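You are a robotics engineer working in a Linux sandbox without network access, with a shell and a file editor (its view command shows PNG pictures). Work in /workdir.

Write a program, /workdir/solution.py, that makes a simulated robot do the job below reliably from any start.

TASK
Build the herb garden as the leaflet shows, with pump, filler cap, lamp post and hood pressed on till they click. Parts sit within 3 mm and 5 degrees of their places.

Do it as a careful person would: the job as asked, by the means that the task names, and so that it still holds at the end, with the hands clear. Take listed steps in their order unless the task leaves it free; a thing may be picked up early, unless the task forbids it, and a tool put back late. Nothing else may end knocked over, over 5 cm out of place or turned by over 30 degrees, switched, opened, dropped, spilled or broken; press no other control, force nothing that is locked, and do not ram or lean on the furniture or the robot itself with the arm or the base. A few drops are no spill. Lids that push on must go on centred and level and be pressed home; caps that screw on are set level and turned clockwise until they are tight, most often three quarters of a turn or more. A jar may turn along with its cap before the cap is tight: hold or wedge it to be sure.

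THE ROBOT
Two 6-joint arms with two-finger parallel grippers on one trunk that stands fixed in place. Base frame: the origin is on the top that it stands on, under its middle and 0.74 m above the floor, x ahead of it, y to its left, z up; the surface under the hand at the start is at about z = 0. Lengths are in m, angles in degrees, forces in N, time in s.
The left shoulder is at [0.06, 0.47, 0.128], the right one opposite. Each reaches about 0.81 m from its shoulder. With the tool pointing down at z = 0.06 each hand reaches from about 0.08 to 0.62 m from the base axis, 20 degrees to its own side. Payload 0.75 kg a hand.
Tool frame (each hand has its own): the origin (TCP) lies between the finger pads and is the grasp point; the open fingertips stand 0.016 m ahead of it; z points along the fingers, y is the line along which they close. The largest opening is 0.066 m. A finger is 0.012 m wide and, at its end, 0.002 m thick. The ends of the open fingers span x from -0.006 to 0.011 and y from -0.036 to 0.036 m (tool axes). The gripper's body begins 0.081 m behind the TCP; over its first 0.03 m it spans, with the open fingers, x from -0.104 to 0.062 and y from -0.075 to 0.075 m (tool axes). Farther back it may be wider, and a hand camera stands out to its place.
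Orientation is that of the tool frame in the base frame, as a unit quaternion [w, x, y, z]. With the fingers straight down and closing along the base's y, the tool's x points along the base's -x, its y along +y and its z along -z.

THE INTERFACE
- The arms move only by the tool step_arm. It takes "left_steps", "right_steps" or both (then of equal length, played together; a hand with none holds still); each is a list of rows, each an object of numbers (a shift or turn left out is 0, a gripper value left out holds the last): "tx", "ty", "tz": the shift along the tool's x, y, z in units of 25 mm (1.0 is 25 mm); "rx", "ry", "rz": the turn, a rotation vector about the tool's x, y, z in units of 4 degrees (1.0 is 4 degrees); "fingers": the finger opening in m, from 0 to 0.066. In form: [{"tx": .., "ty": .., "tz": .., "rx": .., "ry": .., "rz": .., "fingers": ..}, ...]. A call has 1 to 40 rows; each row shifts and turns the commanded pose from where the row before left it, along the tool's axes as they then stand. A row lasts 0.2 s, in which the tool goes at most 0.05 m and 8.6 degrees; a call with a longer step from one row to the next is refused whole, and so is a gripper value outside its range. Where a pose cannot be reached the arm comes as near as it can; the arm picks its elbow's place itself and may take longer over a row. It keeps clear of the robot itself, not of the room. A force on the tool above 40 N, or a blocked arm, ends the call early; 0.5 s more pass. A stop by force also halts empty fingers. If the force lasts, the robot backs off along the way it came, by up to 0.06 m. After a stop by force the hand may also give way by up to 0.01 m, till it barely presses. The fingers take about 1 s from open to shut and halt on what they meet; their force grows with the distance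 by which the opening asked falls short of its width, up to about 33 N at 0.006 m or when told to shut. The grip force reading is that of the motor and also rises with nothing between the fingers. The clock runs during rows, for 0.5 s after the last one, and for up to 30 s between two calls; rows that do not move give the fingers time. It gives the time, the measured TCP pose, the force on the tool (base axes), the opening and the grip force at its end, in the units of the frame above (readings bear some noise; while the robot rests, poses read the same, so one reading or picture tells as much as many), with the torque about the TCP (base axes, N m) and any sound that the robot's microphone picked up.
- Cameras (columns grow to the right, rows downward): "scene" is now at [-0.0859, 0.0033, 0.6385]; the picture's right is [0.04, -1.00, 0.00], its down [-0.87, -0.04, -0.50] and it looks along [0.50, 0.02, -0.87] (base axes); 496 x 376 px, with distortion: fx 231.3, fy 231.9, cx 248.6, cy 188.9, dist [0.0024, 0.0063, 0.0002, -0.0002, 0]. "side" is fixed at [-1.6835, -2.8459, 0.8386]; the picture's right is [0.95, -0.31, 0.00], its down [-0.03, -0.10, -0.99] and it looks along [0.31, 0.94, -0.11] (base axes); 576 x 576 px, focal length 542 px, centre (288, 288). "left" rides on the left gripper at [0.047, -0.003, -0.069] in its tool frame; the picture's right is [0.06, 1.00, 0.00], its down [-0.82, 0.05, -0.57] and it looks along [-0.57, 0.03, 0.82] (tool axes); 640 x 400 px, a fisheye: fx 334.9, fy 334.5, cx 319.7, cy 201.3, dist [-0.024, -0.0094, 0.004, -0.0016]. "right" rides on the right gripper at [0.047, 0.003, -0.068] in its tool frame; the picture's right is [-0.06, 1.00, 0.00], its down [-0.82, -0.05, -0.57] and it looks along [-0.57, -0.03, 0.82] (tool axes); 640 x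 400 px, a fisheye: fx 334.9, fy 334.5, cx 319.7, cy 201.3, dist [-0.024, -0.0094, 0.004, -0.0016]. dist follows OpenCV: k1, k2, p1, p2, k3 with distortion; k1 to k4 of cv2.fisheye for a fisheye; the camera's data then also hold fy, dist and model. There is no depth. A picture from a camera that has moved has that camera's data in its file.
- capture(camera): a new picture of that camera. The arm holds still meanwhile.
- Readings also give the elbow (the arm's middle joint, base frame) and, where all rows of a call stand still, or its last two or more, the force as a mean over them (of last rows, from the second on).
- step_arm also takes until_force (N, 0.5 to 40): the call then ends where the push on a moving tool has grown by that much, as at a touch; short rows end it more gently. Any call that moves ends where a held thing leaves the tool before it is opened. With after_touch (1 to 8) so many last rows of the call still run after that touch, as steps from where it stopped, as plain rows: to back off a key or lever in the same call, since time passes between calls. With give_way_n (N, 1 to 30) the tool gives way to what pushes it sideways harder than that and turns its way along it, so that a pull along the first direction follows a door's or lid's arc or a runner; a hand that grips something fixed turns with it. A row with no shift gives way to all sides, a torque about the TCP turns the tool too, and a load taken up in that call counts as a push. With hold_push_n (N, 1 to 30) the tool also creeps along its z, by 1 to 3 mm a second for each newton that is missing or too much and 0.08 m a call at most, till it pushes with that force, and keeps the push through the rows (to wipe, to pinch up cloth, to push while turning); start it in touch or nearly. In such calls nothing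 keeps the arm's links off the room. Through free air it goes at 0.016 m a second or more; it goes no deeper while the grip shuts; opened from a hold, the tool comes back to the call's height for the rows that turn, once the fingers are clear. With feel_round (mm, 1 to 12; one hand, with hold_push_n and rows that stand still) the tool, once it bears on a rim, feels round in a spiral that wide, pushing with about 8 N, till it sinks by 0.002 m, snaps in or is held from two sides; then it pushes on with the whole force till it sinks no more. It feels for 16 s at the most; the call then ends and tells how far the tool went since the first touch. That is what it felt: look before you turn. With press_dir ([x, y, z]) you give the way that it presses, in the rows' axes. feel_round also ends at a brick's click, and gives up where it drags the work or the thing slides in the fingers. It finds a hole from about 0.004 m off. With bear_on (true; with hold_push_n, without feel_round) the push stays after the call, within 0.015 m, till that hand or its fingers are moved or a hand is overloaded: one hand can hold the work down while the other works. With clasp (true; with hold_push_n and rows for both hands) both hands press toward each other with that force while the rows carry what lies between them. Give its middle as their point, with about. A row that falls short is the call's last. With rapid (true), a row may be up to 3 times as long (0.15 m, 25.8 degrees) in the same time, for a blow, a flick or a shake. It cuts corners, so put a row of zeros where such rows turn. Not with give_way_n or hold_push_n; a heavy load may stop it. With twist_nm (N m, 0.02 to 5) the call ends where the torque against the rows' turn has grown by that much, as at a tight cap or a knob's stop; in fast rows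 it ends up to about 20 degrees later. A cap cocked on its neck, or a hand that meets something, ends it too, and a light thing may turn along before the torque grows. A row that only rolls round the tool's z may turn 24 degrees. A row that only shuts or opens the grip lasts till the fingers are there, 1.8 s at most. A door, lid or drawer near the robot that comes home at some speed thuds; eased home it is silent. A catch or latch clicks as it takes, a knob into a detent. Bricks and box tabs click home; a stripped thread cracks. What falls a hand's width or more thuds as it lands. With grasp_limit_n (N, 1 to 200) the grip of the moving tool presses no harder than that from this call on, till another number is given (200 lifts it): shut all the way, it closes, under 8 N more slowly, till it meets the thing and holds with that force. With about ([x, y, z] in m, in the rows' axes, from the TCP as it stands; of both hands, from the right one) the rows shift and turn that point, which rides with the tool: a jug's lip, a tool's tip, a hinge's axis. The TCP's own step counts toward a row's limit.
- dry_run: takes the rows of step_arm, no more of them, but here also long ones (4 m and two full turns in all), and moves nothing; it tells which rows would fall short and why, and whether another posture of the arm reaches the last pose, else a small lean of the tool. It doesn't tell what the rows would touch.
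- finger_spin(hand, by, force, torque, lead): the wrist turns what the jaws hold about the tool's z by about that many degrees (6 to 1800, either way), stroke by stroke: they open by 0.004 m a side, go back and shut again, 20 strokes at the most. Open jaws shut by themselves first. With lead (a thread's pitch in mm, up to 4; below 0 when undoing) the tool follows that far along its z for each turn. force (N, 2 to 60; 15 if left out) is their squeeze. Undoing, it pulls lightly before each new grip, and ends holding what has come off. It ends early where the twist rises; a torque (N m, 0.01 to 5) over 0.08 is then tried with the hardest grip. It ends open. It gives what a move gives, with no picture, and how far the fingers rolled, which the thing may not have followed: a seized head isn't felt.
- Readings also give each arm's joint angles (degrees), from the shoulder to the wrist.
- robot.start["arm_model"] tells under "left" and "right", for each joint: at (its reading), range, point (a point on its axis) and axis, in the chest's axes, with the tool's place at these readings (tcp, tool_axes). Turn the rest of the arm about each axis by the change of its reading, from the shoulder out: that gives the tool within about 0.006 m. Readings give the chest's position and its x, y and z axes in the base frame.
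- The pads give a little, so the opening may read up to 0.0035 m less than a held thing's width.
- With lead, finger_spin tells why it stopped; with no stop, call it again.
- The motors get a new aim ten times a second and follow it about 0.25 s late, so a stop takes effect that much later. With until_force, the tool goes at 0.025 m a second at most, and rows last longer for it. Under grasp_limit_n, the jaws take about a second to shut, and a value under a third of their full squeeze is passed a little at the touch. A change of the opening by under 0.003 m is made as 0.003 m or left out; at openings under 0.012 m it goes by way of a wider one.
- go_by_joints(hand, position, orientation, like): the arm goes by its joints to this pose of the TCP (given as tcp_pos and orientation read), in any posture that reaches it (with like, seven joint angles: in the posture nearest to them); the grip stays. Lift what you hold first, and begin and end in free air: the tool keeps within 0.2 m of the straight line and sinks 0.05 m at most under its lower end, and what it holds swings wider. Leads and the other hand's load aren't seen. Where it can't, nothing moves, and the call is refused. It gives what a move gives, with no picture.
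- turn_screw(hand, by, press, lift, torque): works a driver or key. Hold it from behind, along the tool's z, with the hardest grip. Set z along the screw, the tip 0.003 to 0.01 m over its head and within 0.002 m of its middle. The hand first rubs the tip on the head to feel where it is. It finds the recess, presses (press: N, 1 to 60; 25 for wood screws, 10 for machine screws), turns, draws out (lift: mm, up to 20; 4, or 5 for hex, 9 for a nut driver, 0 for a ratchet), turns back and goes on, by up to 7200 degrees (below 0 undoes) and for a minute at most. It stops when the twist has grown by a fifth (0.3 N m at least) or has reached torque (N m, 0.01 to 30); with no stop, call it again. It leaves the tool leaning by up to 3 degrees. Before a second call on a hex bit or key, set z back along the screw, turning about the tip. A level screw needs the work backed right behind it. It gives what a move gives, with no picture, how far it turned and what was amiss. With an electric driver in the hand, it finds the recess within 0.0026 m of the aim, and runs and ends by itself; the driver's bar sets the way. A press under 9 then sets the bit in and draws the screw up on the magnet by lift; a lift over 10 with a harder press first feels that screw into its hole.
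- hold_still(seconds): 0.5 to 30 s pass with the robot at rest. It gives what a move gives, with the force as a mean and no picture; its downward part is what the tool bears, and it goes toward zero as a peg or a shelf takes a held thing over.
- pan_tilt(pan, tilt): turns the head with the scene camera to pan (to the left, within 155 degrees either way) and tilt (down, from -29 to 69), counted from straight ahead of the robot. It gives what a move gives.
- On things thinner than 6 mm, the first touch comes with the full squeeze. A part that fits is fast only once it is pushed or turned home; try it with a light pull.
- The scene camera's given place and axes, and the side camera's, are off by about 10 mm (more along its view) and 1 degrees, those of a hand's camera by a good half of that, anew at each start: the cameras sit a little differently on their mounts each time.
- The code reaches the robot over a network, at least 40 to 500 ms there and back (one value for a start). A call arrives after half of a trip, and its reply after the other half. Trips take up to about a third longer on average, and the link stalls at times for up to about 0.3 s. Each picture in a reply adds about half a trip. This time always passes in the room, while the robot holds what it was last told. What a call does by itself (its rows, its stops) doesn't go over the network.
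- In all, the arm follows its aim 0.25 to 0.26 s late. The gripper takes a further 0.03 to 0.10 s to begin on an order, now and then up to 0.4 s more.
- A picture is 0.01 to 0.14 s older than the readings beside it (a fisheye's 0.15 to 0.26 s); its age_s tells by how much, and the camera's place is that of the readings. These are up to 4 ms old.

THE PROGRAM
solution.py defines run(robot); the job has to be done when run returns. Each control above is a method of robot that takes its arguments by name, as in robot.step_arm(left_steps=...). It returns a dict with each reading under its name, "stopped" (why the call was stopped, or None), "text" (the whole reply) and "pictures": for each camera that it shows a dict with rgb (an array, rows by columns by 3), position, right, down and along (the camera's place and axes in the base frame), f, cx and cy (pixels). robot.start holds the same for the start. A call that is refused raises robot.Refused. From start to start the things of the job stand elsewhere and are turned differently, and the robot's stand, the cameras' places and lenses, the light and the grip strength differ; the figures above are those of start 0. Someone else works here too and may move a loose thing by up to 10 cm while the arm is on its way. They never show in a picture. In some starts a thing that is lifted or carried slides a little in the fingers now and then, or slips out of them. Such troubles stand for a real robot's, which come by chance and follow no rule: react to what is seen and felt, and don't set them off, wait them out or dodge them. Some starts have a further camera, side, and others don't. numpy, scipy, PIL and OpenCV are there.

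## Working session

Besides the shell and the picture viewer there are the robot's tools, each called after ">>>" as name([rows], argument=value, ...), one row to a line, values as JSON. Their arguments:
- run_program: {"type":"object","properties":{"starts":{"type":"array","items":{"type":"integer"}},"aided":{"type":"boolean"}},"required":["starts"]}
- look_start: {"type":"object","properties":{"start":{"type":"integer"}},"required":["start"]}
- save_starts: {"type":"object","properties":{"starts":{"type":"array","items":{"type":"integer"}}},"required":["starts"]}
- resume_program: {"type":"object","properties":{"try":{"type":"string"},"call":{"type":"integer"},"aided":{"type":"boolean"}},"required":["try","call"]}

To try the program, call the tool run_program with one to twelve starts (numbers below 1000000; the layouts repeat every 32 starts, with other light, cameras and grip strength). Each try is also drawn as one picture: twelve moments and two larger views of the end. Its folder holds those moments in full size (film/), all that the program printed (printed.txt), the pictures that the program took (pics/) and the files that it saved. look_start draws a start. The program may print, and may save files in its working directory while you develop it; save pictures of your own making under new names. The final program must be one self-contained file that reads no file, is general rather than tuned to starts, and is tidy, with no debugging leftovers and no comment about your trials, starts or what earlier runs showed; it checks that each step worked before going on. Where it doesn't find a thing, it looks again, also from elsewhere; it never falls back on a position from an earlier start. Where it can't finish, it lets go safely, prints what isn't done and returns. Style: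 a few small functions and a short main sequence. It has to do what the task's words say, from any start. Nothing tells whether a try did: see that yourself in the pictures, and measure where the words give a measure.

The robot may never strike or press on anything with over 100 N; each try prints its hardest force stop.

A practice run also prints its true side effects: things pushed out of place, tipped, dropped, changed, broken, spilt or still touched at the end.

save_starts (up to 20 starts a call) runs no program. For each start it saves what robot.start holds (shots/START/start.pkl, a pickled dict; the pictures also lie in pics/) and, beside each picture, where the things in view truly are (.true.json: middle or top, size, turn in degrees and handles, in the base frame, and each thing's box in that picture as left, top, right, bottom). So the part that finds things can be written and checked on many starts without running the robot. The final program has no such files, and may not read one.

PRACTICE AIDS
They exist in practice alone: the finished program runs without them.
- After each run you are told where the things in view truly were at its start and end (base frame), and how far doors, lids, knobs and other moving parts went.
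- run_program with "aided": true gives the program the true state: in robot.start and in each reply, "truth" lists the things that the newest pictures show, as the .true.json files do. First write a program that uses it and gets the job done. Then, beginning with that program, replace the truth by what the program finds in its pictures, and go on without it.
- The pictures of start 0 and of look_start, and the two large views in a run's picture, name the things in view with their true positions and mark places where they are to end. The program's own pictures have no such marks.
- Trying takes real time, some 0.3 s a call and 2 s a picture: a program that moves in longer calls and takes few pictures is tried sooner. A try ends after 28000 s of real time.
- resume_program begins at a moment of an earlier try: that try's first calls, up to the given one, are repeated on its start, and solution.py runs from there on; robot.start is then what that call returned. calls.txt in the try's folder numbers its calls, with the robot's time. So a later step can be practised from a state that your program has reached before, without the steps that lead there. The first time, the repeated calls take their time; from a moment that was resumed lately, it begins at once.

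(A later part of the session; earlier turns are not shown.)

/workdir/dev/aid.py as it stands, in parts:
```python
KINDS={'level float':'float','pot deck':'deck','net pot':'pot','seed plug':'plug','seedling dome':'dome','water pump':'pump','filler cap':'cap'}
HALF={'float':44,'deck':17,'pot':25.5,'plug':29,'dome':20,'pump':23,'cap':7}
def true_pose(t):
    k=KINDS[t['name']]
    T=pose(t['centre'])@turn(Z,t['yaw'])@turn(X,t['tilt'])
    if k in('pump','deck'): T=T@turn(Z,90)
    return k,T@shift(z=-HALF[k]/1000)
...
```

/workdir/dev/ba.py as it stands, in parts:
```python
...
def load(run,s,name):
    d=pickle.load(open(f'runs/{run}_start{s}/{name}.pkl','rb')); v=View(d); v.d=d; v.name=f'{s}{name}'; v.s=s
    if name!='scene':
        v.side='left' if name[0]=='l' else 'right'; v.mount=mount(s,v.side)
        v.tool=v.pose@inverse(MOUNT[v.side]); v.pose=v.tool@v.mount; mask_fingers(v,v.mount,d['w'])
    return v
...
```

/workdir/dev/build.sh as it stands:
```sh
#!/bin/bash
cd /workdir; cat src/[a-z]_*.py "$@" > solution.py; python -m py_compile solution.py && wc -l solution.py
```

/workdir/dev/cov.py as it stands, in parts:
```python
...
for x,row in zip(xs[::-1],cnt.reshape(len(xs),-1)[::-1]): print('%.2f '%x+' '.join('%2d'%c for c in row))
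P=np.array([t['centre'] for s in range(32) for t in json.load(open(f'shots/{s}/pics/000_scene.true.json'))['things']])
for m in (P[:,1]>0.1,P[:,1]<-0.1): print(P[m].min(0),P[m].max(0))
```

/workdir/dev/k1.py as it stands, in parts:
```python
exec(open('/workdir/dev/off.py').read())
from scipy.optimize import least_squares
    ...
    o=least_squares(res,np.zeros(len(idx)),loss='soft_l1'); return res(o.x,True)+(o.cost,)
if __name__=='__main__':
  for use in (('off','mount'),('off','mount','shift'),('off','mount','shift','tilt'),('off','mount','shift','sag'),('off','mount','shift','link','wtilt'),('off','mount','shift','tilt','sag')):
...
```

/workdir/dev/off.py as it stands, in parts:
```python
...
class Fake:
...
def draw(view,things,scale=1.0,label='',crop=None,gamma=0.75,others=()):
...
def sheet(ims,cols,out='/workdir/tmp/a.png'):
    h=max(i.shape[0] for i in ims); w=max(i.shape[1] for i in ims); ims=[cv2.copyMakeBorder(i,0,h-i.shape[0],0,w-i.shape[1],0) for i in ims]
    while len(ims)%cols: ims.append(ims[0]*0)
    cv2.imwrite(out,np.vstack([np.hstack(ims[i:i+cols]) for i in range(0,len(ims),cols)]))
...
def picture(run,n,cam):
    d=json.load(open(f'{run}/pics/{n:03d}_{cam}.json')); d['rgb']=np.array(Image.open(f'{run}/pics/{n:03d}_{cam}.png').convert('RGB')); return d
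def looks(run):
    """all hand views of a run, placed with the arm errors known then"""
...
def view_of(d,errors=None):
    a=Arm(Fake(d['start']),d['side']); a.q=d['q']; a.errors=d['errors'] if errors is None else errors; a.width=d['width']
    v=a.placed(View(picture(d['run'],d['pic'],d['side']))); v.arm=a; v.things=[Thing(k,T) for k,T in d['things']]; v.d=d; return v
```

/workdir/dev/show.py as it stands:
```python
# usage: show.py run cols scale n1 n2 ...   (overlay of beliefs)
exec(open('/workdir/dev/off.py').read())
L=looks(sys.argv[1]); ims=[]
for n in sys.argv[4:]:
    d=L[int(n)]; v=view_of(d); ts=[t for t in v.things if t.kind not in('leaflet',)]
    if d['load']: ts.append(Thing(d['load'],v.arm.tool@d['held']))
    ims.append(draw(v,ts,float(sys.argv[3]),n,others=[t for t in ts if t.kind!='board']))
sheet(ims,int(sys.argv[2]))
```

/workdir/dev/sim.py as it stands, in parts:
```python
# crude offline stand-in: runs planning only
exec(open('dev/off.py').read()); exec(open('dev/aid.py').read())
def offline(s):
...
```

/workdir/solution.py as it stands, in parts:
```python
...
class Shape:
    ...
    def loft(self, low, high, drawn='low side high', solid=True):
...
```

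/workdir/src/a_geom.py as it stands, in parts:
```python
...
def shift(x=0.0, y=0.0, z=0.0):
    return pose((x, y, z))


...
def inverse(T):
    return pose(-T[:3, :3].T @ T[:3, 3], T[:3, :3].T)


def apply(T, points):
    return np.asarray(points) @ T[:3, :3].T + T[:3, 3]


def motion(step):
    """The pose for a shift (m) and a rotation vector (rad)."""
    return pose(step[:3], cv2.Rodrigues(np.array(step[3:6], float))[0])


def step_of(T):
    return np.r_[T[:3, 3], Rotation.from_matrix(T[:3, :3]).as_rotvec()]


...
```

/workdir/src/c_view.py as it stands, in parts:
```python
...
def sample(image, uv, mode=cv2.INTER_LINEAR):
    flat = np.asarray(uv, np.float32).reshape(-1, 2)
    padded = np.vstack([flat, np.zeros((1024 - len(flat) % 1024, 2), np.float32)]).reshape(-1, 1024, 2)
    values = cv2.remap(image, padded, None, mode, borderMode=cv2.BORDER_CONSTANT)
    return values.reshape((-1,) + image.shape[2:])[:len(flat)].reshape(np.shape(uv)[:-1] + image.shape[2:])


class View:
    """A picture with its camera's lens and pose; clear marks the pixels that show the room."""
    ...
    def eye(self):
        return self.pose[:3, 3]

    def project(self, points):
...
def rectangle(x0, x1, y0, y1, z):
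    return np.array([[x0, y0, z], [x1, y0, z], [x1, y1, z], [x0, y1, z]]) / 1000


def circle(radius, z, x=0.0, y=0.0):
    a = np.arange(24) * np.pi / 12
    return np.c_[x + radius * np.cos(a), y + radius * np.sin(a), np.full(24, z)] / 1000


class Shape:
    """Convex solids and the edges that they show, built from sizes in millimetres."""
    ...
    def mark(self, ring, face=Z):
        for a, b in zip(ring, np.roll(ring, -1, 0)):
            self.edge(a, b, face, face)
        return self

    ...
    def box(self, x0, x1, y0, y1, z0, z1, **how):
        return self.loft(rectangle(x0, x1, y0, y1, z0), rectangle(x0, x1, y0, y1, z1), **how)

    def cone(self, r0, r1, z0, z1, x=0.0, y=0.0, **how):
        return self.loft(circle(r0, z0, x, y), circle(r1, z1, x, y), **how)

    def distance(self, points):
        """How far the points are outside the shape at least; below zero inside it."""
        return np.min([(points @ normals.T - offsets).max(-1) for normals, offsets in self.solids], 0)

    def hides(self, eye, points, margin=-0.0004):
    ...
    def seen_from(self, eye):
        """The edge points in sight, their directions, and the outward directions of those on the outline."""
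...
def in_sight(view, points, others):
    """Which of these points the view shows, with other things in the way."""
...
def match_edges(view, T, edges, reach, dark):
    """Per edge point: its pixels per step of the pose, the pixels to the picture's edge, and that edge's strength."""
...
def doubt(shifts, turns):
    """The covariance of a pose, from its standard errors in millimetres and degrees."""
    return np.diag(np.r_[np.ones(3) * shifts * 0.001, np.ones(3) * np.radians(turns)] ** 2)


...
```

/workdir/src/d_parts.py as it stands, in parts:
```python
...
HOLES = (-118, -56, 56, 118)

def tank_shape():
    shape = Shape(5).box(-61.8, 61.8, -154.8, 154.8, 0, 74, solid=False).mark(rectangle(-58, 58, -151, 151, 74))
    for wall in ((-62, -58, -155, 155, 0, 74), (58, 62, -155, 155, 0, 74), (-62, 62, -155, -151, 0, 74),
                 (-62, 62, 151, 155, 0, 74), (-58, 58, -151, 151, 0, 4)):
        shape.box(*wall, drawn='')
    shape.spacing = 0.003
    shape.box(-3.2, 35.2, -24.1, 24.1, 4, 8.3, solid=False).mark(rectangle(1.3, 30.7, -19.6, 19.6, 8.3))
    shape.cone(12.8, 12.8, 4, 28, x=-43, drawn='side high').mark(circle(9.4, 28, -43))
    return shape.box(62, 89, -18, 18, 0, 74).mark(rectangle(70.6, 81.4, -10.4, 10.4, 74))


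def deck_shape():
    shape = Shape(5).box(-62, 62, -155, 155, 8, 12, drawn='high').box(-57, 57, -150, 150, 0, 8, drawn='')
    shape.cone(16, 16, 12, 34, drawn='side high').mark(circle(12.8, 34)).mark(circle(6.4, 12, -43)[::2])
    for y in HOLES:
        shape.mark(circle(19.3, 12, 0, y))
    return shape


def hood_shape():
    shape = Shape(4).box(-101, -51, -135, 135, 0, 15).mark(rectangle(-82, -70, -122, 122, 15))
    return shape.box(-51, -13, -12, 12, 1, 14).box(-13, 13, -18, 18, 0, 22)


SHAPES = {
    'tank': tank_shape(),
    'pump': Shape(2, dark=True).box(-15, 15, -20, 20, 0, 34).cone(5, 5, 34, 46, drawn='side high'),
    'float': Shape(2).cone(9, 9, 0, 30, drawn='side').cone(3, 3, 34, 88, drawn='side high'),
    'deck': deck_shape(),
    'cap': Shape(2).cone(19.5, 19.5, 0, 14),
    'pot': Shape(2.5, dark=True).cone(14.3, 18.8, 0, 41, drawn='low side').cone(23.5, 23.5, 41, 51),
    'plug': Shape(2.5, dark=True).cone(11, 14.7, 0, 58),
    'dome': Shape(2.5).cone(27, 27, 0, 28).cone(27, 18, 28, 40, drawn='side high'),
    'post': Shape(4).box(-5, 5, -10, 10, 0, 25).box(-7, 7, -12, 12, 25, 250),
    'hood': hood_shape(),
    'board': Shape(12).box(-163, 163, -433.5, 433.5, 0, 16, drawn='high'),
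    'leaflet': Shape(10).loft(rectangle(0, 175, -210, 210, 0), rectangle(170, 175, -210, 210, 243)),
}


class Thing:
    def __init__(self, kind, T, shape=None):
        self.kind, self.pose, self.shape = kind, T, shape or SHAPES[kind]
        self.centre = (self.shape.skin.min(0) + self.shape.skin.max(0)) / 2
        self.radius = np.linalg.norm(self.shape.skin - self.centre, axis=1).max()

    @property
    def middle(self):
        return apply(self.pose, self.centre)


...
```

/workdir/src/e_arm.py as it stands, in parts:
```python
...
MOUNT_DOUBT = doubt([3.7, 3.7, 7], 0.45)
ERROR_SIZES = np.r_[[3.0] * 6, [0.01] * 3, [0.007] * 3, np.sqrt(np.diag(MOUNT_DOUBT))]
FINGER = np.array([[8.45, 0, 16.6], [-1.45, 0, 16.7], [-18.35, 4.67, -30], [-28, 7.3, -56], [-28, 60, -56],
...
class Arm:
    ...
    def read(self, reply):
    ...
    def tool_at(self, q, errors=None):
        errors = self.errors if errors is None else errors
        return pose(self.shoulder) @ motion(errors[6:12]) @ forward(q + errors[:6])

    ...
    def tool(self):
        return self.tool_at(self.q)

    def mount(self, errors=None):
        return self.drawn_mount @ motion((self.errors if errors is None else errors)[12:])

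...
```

```bash
cd /workdir; cat > dev/ba2.py <<'E'
exec(open('/workdir/dev/off.py').read()); exec(open('dev/aid.py').read())
def R(*a): return rectangle(*a)
P0=dict(tw=62,tl=155,th=75,wall=4,fl=6,gx=16,gw=19.2,gl=24.2,gt=4,gz=9,rx=-43,ro=12.8,ri=9.4,rz=29,s1=89,sl=18,sz=75,hx=76,hw=5.4,hl=10.4,
  dw=62,dl=155,d0=8,d1=12,nr=16,ni=12.8,nz=34,sr=6.4,hr=19.3,h1=56,h2=118,
  p0=14.3,p1=18.8,pf=23.5,pz=41,ph=51,pi=16.4,g0=11,g1=14.7,gh=58,cr=19.5,ch=14,ux=15,uy=20,uz=34,un=5,uh=46,
  fr=9,fz=30,fs=3,fh=88,o0=27,o1=27,oz=28,o2=18,oh=40,bx=163,by=433.5,bcx=90.2,bcy=-5.3,bz=16)
def make(p):
    p=type('o',(),p); S={}
    s=Shape(5).box(-p.tw,p.tw,-p.tl,p.tl,0,p.th,solid=False).mark(R(-p.tw+p.wall,p.tw-p.wall,-p.tl+p.wall,p.tl-p.wall,p.th))
    for w in ((-62,-58,-155,155,0,74),(58,62,-155,155,0,74),(-62,62,-155,-151,0,74),(-62,62,151,155,0,74),(-58,58,-151,151,0,4)): s.box(*w,drawn='')
    s.spacing=0.0031
    s.box(p.gx-p.gw,p.gx+p.gw,-p.gl,p.gl,p.fl,p.gz,solid=False).mark(R(p.gx-p.gw+p.gt,p.gx+p.gw-p.gt,-p.gl+p.gt,p.gl-p.gt,p.gz))
    s.cone(p.ro,p.ro,6,p.rz,x=p.rx,drawn='side high').mark(circle(p.ri,p.rz,p.rx))
    S['tank']=s.box(62,p.s1,-p.sl,p.sl,0,p.sz).mark(R(p.hx-p.hw,p.hx+p.hw,-p.hl,p.hl,p.sz))
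    s=Shape(5).box(-p.dw,p.dw,-p.dl,p.dl,p.d0,p.d1,drawn='high').box(-57,57,-150,150,0,8,drawn='').cone(p.nr,p.nr,12,p.nz,drawn='side high').mark(circle(p.ni,p.nz)).mark(circle(p.sr,p.d1,-43)[::2])
    for y in (-p.h2,-p.h1,p.h1,p.h2): s.mark(circle(p.hr,p.d1,0,y))
    S['deck']=s
    S['pot']=Shape(2.5,dark=True).cone(p.p0,p.p1,0,p.pz,drawn='low side').cone(p.pf,p.pf,p.pz,p.ph).mark(circle(p.pi,p.ph))
    S['plug']=Shape(2.5,dark=True).cone(p.g0,p.g1,0,p.gh); S['cap']=Shape(2).cone(p.cr,p.cr,0,p.ch)
    S['pump']=Shape(2,dark=True).box(-p.ux,p.ux,-p.uy,p.uy,0,p.uz).cone(p.un,p.un,34,p.uh,drawn='side high')
    S['float']=Shape(2).cone(p.fr,p.fr,10,p.fz,drawn='side high').cone(p.fs,p.fs,34,p.fh,drawn='side high')
    S['dome']=Shape(2.5).cone(p.o0,p.o1,0,p.oz).cone(p.o1,p.o2,p.oz,p.oh,drawn='side high')
    S['board']=Shape(12).box(p.bcx-p.bx,p.bcx+p.bx,p.bcy-p.by,p.bcy+p.by,-16,p.bz-16,drawn='high')
    return S
def scene(run):
    L=looks(run); last={d['side']:d['errors'] for d in L.values()}; d0=list(L.values())[-1]; s=d0['start']
    T=json.load(open(f'shots/{s%32}/pics/000_scene.true.json'))['things']; tank=[p for k,p in d0['things'] if k=='tank'][0]
    things=[('tank',tank),('board',tank)]+[true_pose(t) for t in T if t['tilt'] in(0,180) or t['name']=='water pump' and t['tilt']==90]
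    vs=[]
    for d in L.values():
        v=view_of(d,last[d['side']]); v.raw=View(picture(d['run'],d['pic'],d['side'])); v.key=(s,d['side']); vs.append(v)
    return things,vs
if __name__=='__main__':
    SC=[scene('009_start%d'%s) for s in (4,21,28,8)]; p=dict(P0); names=list(p); fixed=('d0',)
    keys=sorted({v.key for _,vs in SC for v in vs}); err={v.key:v.arm.errors.copy() for _,vs in SC for v in vs}
    for reach in (5,4,3,3,2,2):
        S=make(p); alt=[make({**p,k:p[k]+0.01}) for k in names]; m=len(names); n=m+18*len(keys); H=np.zeros((n,n)); g=np.zeros(n); shares={}
        for things,vs in SC:
            TH=[Thing(k,T,S[k]) for k,T in things]
            for v in vs:
                a=v.arm; a.errors=err[v.key]; v.pose=a.tool@a.mount(); Hv=np.zeros((m+6,m+6)); gv=np.zeros(m+6)
                for t in TH:
                    if np.linalg.norm(t.middle-v.eye)>0.42 and t.kind not in('tank','board'): continue
                    sh=t.shape; eye=apply(inverse(t.pose),v.eye); e=sh.seen_from(eye); idx=np.array([np.flatnonzero((sh.edges[:,0]==x).all(1))[0] for x in e[0]],int)
                    if not len(idx): continue
                    seen=in_sight(v,apply(t.pose,e[0]),[o for o in TH if o is not t and o.kind!='board']); e=[x[seen] for x in e]; idx=idx[seen]
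                    if len(idx)<10: continue
                    J,miss,st=match_edges(v,t.pose,e,reach,sh.dark); w=(st>1.5)*np.minimum(st/8,1)/(1+(miss*4/reach)**2)*(0.5 if t.kind in('tank','deck') else 0.2)
                    shares.setdefault(t.kind,[]).append(np.mean((abs(miss)<1.2)&(st>1.5)))
                    Jp=np.array([((A[t.kind].edges[idx,0]-e[0])*J[:,:3]).sum(1)/0.01 if len(A[t.kind].edges)==len(sh.edges) else 0*miss for A in alt]).T
                    C=inverse(t.pose)@v.pose; Jc=-J@np.array([step_of(C@motion(1e-6*x)@inverse(C))/1e-6 for x in np.eye(6)]).T
                    JJ=np.c_[Jp,Jc]; Hv+=JJ.T@(JJ*w[:,None]); gv+=JJ.T@(w*miss)
                Je=np.array([step_of(inverse(v.pose)@a.tool_at(a.q,a.errors+1e-4*ERROR_SIZES*x)@a.mount(a.errors+1e-4*ERROR_SIZES*x))/1e-4 for x in np.eye(18)]).T
                K=Hv[:,m:]@np.linalg.inv(Hv[m:,m:]+np.linalg.inv(doubt(0.5,0.08))); gv=gv-K@gv[m:]; Hv=Hv-K@Hv[m:]
                M=np.zeros((m+6,n)); M[:m,:m]=np.eye(m); o=m+18*keys.index(v.key); M[m:,o:o+18]=Je; H+=M.T@Hv@M; g+=M.T@gv
        H[np.arange(m),np.arange(m)]+=[1e6 if k in fixed else 1/4 for k in names]; g[:m]-=np.array([p[k]-P0[k] for k in names])/4
        for i,k in enumerate(keys): ix=m+18*i+np.arange(18); H[ix,ix]+=1; g[ix]-=err[k]/ERROR_SIZES
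        d=np.linalg.solve(H,g)
        for k,x in zip(names,d): p[k]+=x
        for i,k in enumerate(keys): err[k]=err[k]+d[m+18*i:][:18]*ERROR_SIZES
        print(reach,{k:round(float(np.mean(x)),2) for k,x in shares.items()})
    print(' '.join('%s=%.1f'%kv for kv in p.items()))
    for k in keys: print(k,err[k]*np.array([1]*6+([1000]*3+[57]*3)*2))
    pickle.dump((p,err),open('tmp/ba2.pkl','wb'))
E
time python dev/ba2.py
```

```text
5 {'tank': 0.71, 'board': 0.3, 'deck': 0.77, 'dome': 0.77, 'float': 0.65, 'plug': 0.69, 'pot': 0.5, 'pump': 0.55, 'cap': 0.72}
4 {'tank': 0.81, 'board': 0.31, 'deck': 0.89, 'dome': 0.86, 'float': 0.82, 'plug': 0.84, 'pot': 0.63, 'pump': 0.65, 'cap': 0.85}
3 {'tank': 0.84, 'board': 0.49, 'deck': 0.91, 'dome': 0.87, 'float': 0.85, 'plug': 0.85, 'pot': 0.67, 'pump': 0.63, 'cap': 0.85}
3 {'tank': 0.84, 'board': 0.66, 'deck': 0.91, 'dome': 0.87, 'float': 0.85, 'plug': 0.85, 'pot': 0.67, 'pump': 0.62, 'cap': 0.85}
2 {'tank': 0.84, 'board': 0.71, 'deck': 0.92, 'dome': 0.87, 'float': 0.85, 'plug': 0.85, 'pot': 0.67, 'pump': 0.62, 'cap': 0.85}
2 {'tank': 0.85, 'board': 0.74, 'deck': 0.92, 'dome': 0.87, 'float': 0.85, 'plug': 0.85, 'pot': 0.67, 'pump': 0.61, 'cap': 0.85}
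tw=61.9 tl=154.9 th=72.7 wall=3.9 fl=5.0 gx=15.7 gw=19.1 gl=24.3 gt=4.6 gz=7.1 rx=-42.9 ro=12.8 ri=9.2 rz=26.6 s1=89.0 sl=18.0 sz=72.9 hx=76.1 hw=5.3 hl=10.4 dw=62.0 dl=155.2 d0=8.0 d1=9.7 nr=16.1 ni=12.6 nz=31.9 sr=6.2 hr=19.2 h1=56.1 h2=118.2 p0=15.0 p1=18.1 pf=23.4 pz=37.9 ph=48.5 pi=16.9 g0=11.3 g1=14.7 gh=55.7 cr=19.4 ch=12.2 ux=14.3 uy=19.7 uz=33.9 un=4.9 uh=45.8 fr=8.9 fz=32.4 fs=2.8 fh=86.1 o0=26.9 o1=27.0 oz=26.2 o2=18.0 oh=37.9 bx=159.9 by=433.0 bcx=90.3 bcy=-3.7 bz=12.8
(4, 'left') [ 1.7  -0.59  0.28 -5.33 -1.37 -1.9  -3.15  3.54 -3.26  0.07  0.06  0.03  3.44 -0.58 11.14 -0.34  0.12 -0.01]
(4, 'right') [ 0.15 -0.46  0.53 -0.58  0.89  1.94  5.23  0.91 -0.4  -0.33  0.04  0.   -0.8   7.17  7.48 -0.63  0.22  0.22]
(8, 'left') [ 0.43 -0.37 -0.02 -1.35 -0.51  1.41 -1.96  1.2  -1.36  0.08  0.25  0.01 -5.19  2.07  1.46 -0.41 -0.07  0.07]
(8, 'right') [-0.63 -0.87 -0.17  1.96  1.21 -1.28  3.22 -1.19 -3.47 -0.24  0.57 -0.01  4.8  -1.9   8.32  0.02 -0.01 -0.11]
(21, 'left') [ 0.04 -0.61  0.28 -0.3   0.03  1.26  1.55  0.23 -2.3   0.16  0.34  0.    0.1  -5.53 -1.3  -0.34 -0.14 -0.07]
(21, 'right') [ 0.22 -0.4   0.34 -0.58  2.26 -1.55  8.75  0.27 -1.2  -0.34  0.05  0.    2.93  1.83  8.21 -0.17 -0.19 -0.22]
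(28, 'left') [ -1.12  -0.64   0.28   3.24  -0.53  -1.73  -0.06  -2.39  -1.92   0.51   0.16  -0.02 -10.88   3.58   8.57   0.14  -0.35  -0.14]
(28, 'right') [-0.36 -0.31 -0.25  1.29 -0.2  -1.41 -2.01 -1.01 -3.03 -0.18  0.12 -0.01 -0.58 -2.58 -8.6   0.15  0.16  0.08]
real	1m51.567s
user	3m2.658s
sys	0m2.445s
```

```bash
cd /workdir; python - <<'E'
s=open('src/d_parts.py').read()
a=s.index('def tank_shape'); b=s.index('class Thing')
s=s[:a]+'''def tank_shape():
    shape = Shape(5).box(-62, 62, -155, 155, 0, 75, solid=False).mark(rectangle(-58, 58, -151, 151, 75))
    for wall in ((-62, -58, -155, 155, 0, 75), (58, 62, -155, 155, 0, 75), (-62, 62, -155, -151, 0, 75),
                 (-62, 62, 151, 155, 0, 75), (-58, 58, -151, 151, 0, 6)):
        shape.box(*wall, drawn='')
    shape.spacing = 0.003
    shape.box(-3.2, 35, -24.3, 24.3, 6, 9.5, solid=False).mark(rectangle(1.3, 30.5, -19.7, 19.7, 9.5))
    shape.cone(12.8, 12.8, 6, 29, x=-43, drawn='side high').mark(circle(9.3, 29, -43))
    return shape.box(62, 89, -18, 18, 0, 75).mark(rectangle(70.7, 81.3, -10.4, 10.4, 75))


def deck_shape():
    shape = Shape(5).box(-62, 62, -155, 155, 8, 12, drawn='high').box(-57, 57, -150, 150, 0, 8, drawn='')
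    shape.cone(16, 16, 12, 34, drawn='side high').mark(circle(12.7, 34)).mark(circle(6.2, 12, -43)[::2])
    for y in HOLES:
        shape.mark(circle(19.2, 12, 0, y))
    return shape


def hood_shape():
    shape = Shape(4).box(-101, -51, -135, 135, 0, 15).mark(rectangle(-82, -70, -122, 122, 15))
    return shape.box(-51, -13, -12, 12, 1, 14).box(-13, 13, -18, 18, 0, 22)


SHAPES = {
    'tank': tank_shape(),
    'pump': Shape(2, dark=True).box(-15, 15, -20, 20, 0, 34).cone(5, 5, 34, 46, drawn='side high'),
    'float': Shape(2).cone(9, 9, 0, 34.5, drawn='side high').cone(2.9, 2.9, 34.5, 88, drawn='side high'),
    'deck': deck_shape(),
    'cap': Shape(2).cone(19.4, 19.4, 0, 14).mark(circle(16.5, 0), -Z),
    'pot': Shape(2.5, dark=True).cone(15, 18.2, 0, 40.5, drawn='low side').cone(23.4, 23.4, 40.5, 51).mark(circle(16.9, 51)),
    'plug': Shape(2.5, dark=True).cone(11.3, 14.7, 0, 58).mark(circle(4, 58)[::2]),
    'dome': Shape(2.5).cone(27, 27, 0, 28.3).cone(27, 18, 28.3, 40, drawn='side high'),
    'post': Shape(4).box(-5, 5, -10, 10, 0, 25).box(-7, 7, -12, 12, 25, 250),
    'hood': hood_shape(),
    'board': Shape(12).box(-161, 161, -433.5, 433.5, 0, 16, drawn='high'),
    'leaflet': Shape(10).loft(rectangle(0, 175, -210, 210, 0), rectangle(170, 175, -210, 210, 243)),
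}


'''+s[b:]
open('src/d_parts.py','w').write(s)
s=open('src/e_arm.py').read()
s=s.replace("ERROR_SIZES = np.r_[[3.0] * 6, [0.01] * 3, [0.007] * 3,","ERROR_SIZES = np.r_[2, 1, 1, 3, 3, 3, 0.014, 0.014, 0.004, [0.005] * 3,")
open('src/e_arm.py','w').write(s)
E
python - <<'E'
exec(open('/workdir/dev/off.py').read())
ims=[]
for s in range(32):
    r=Fake(s).start
    for side in ('left',):
        im=r['pictures'][side]['rgb'][::-1,::-1,::-1]; ims.append(cv2.resize(im,(240,150),interpolation=cv2.INTER_AREA))
sheet(ims,6)
E
```

```text
(no output)
```

View /workdir/tmp/a.png

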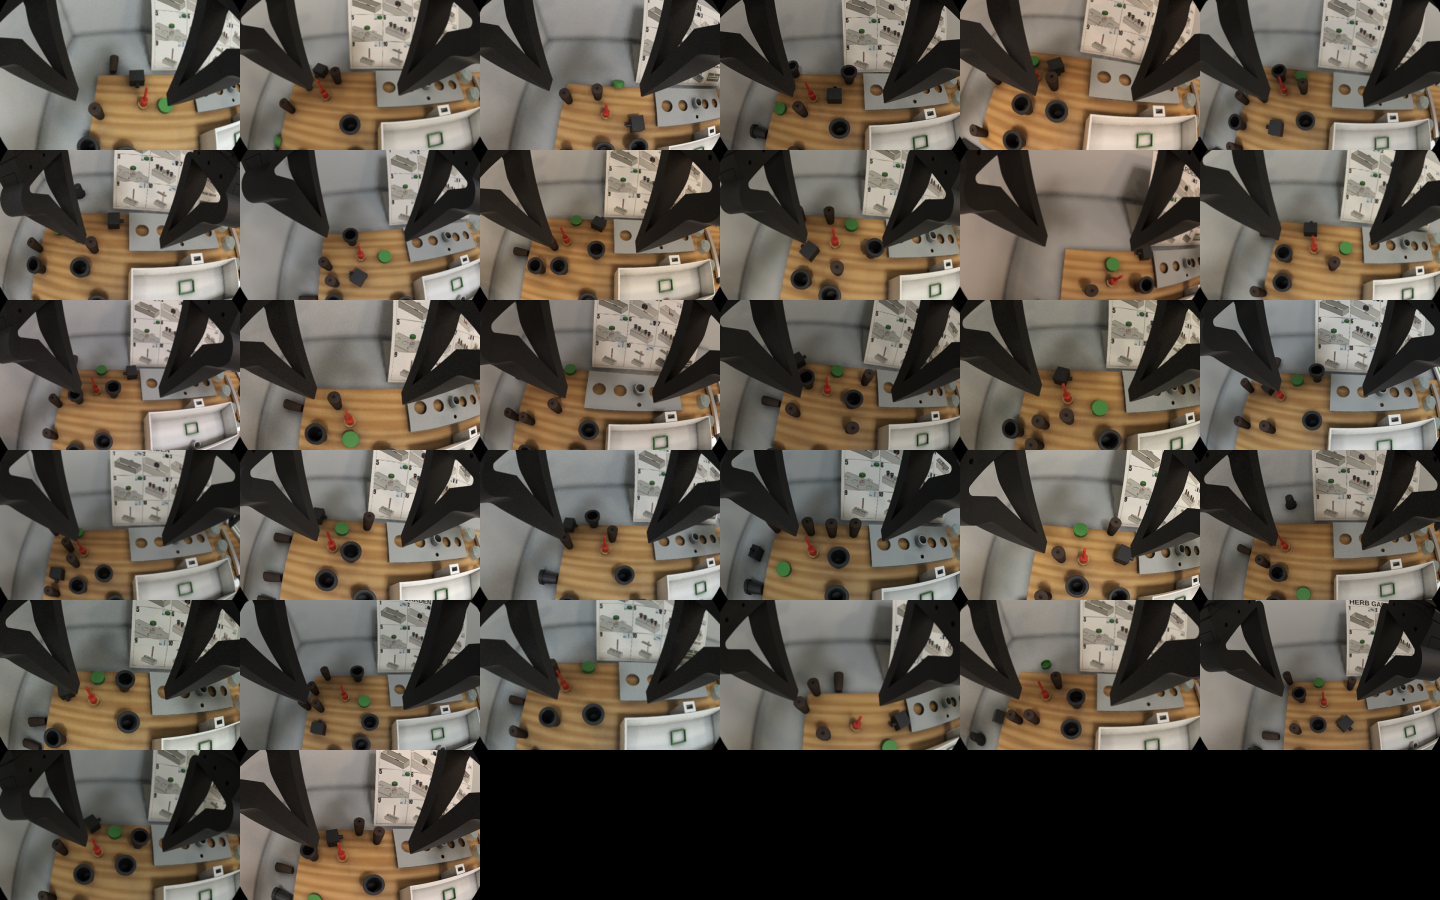

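```bash
cd /workdir; cat > dev/c1.py <<'E'
exec(open('/workdir/dev/off.py').read()); exec(open('dev/aid.py').read())
def white_of(views):
    px=np.vstack([v.image[::4,::4][v.clear[::4,::4]>0] for v in views]); b=px.mean(1)
    px=px[(b>np.median(b))&(np.ptp(px,axis=1)<0.25*b)&(px.max(1)<245)]
    return np.median(px/px.mean(1,keepdims=True),0)
def labels(v,white):
    im=v.image/white; r,g,b=im.transpose(2,0,1); top=im.max(2)+1; level=np.percentile(top[v.clear>0],60)
    L=np.zeros(top.shape,np.uint8)
    L[(g-np.maximum(r,b)>0.012*top)&(g-np.minimum(r,b)>0.035*top)]=4
    L[top<0.55*level]=1
    L[(top<0.55*level)&(r-b>0.42*top)]=0
    L[g-np.maximum(r,b)>0.2*top]=2
    L[r-np.maximum(g,b)>0.45*top]=3
    return L
if __name__=='__main__':
  ims=[]; COL=np.array([[255,255,255],[0,0,0],[0,200,0],[0,0,255],[255,255,0]],np.uint8)
  for s,ns in ((4,(7,8)),(21,(7,12)),(28,(7,6)),(8,(6,14))):
    L=looks('009_start%d'%s)
    for side,k in zip(('left','right'),ns):
        vs=[view_of(d) for d in L.values() if d['side']==side]; w=white_of(vs); v=vs[k]; print(s,side,w,np.array([np.percentile(v.image.max(2)[v.clear>0],60) for v in vs]).round())
        m=COL[labels(v,w)]; m[v.clear==0]=128; ims+=[draw(v,[],0.6,gamma=1),cv2.resize(m[::-1,::-1],None,fx=0.6,fy=0.6,interpolation=cv2.INTER_AREA)]
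  sheet(ims,4)
E
python dev/c1.py
```

```text
4 left [1.09 1.   0.91] [147. 136. 184. 169. 166. 162. 168. 150. 142. 146. 152. 142. 129. 147. 155. 163.]
4 right [1.05 1.01 0.94] [159. 144. 176. 163. 168. 162. 171. 156. 149. 160. 146. 156. 155. 164. 155. 169.]
21 left [0.98 1.01 1.01] [136. 124. 159. 147. 133. 139. 137. 133. 141. 127. 131. 112. 119. 148. 133. 117.]
21 right [1.04 1.01 0.95] [158. 138. 158. 168. 139. 156. 159. 158. 147. 158. 131. 128. 139. 156. 153. 160.]
28 left [1.05 1.01 0.94] [159. 141. 163. 160. 144. 170. 158. 151. 141. 140. 132. 132. 133. 139. 129. 151.]
28 right [1.04 1.01 0.95] [162. 135. 185. 162. 161. 169. 180. 153. 158. 152. 155. 161. 158. 169. 168. 170.]
8 left [1.07 1.01 0.92] [161. 156. 188. 170. 157. 154. 147. 170. 145. 143. 141. 139. 143. 148. 140. 156.]
8 right [1.07 1.   0.93] [159. 140. 168. 159. 163. 154. 162. 157. 155. 146. 148. 139. 159. 156. 137. 158.]
```

View /workdir/tmp/a.png

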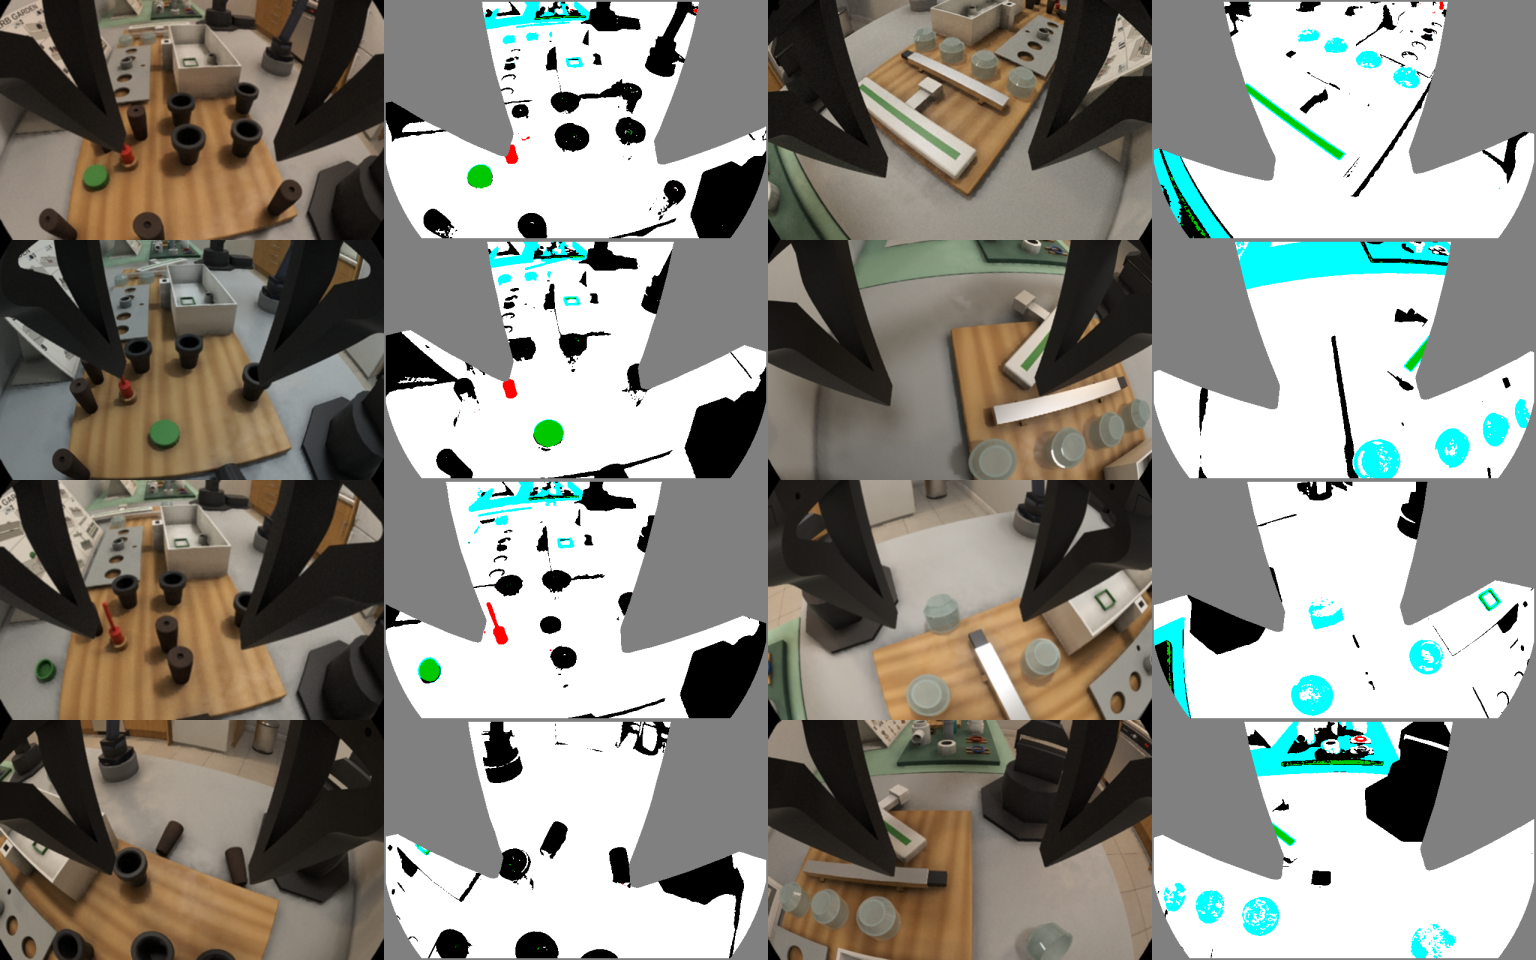

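```bash
cd /workdir; cat > dev/c2.py <<'E'
__name__='x'; exec(open('/workdir/dev/c1.py').read())
C={}
for s in (4,21,28,8):
    L=looks('009_start%d'%s); T=json.load(open(f'shots/{s}/pics/000_scene.true.json'))['things']; tank=Thing('tank',shift(0.2557,-0.001,0.016))
    TH=[Thing(*true_pose(t)) for t in T]; ok=[t['tilt'] in(0,180) or t['name']=='water pump' for t in T]; rng=np.random.default_rng(0)
    for side in ('left','right'):
        ds=[d for d in L.values() if d['side']==side]; vs=[view_of(d,ds[-1]['errors']) for d in ds]; w=white_of(vs)
        for v in vs[5:]:
            im=v.image/w; level=np.percentile(im.max(2)[v.clear>0],60)
            for t,o in zip(TH,ok):
                if not o or t.kind=='deck' or np.linalg.norm(t.middle-v.eye)>0.42: continue
                P=t.centre+rng.uniform(-1,1,(1500,3))*t.radius; P=apply(t.pose,P[t.shape.distance(P)<-0.002][:80]); P=P[in_sight(v,P,[x for x in TH if x is not t]+[tank])]
                C.setdefault(t.kind,[]).append(sample(im,v.project(P))/level)
            P=rng.uniform([0.15,0.16 if side=='left' else -0.25,0],[0.6,0.55 if side=='left' else -0.16,0],(1500,3)); P[:,2]=0.016*((P[:,0]>0.183)&(P[:,0]<0.507)&(P[:,1]<0.427)); P=P[np.hypot(P[:,0]-0.06,P[:,1]-0.47)>0.16]
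            m=in_sight(v,P,[tank])&(np.linalg.norm(P-v.eye,axis=1)<0.42)
            for t in TH: m&=~t.shape.hides(apply(inverse(t.pose),v.eye),apply(inverse(t.pose),P),0.003)
            C.setdefault('bg',[]).append(sample(im,v.project(P[m]))/level)
COL=dict(bg=(170,170,170),pot=(0,0,0),plug=(0,80,160),pump=(255,0,0),cap=(0,180,0),float=(0,0,255),dome=(255,200,0))
A=np.full((600,1500,3),255,np.uint8)
for k in COL:
    c=np.vstack(C[k]); c=c[np.random.default_rng(0).permutation(len(c))[:(30000 if k=='bg' else 2500)]]; r,g,b=c.T; top=c.max(1)+1e-3
    for o,(x,y) in enumerate((((r-b)/top*500+100,top*450),((r-g)/top*700+400,(g-b)/top*700+100))):
        A[np.clip(599-y,0,599).astype(int),(np.clip(x,0,749)+750*o).astype(int)]=COL[k]
for t in np.arange(0,1.3,0.2): cv2.putText(A,'%.1f'%t,(0,int(599-t*450)),0,0.4,(0,0,0)); cv2.putText(A,'%.1f'%t,(int(t*500+100),595),0,0.4,(0,0,0))
for t in np.arange(-0.4,0.7,0.1): cv2.putText(A,'%.1f'%t,(int(750+t*700+400),595),0,0.4,(0,0,0)); cv2.putText(A,'%.1f'%t,(750,int(599-t*700-100)),0,0.4,(0,0,0))
cv2.imwrite('tmp/a.png',A); pickle.dump(C,open('tmp/col.pkl','wb'))
E
python dev/c2.py
```

```text
(no output)
```

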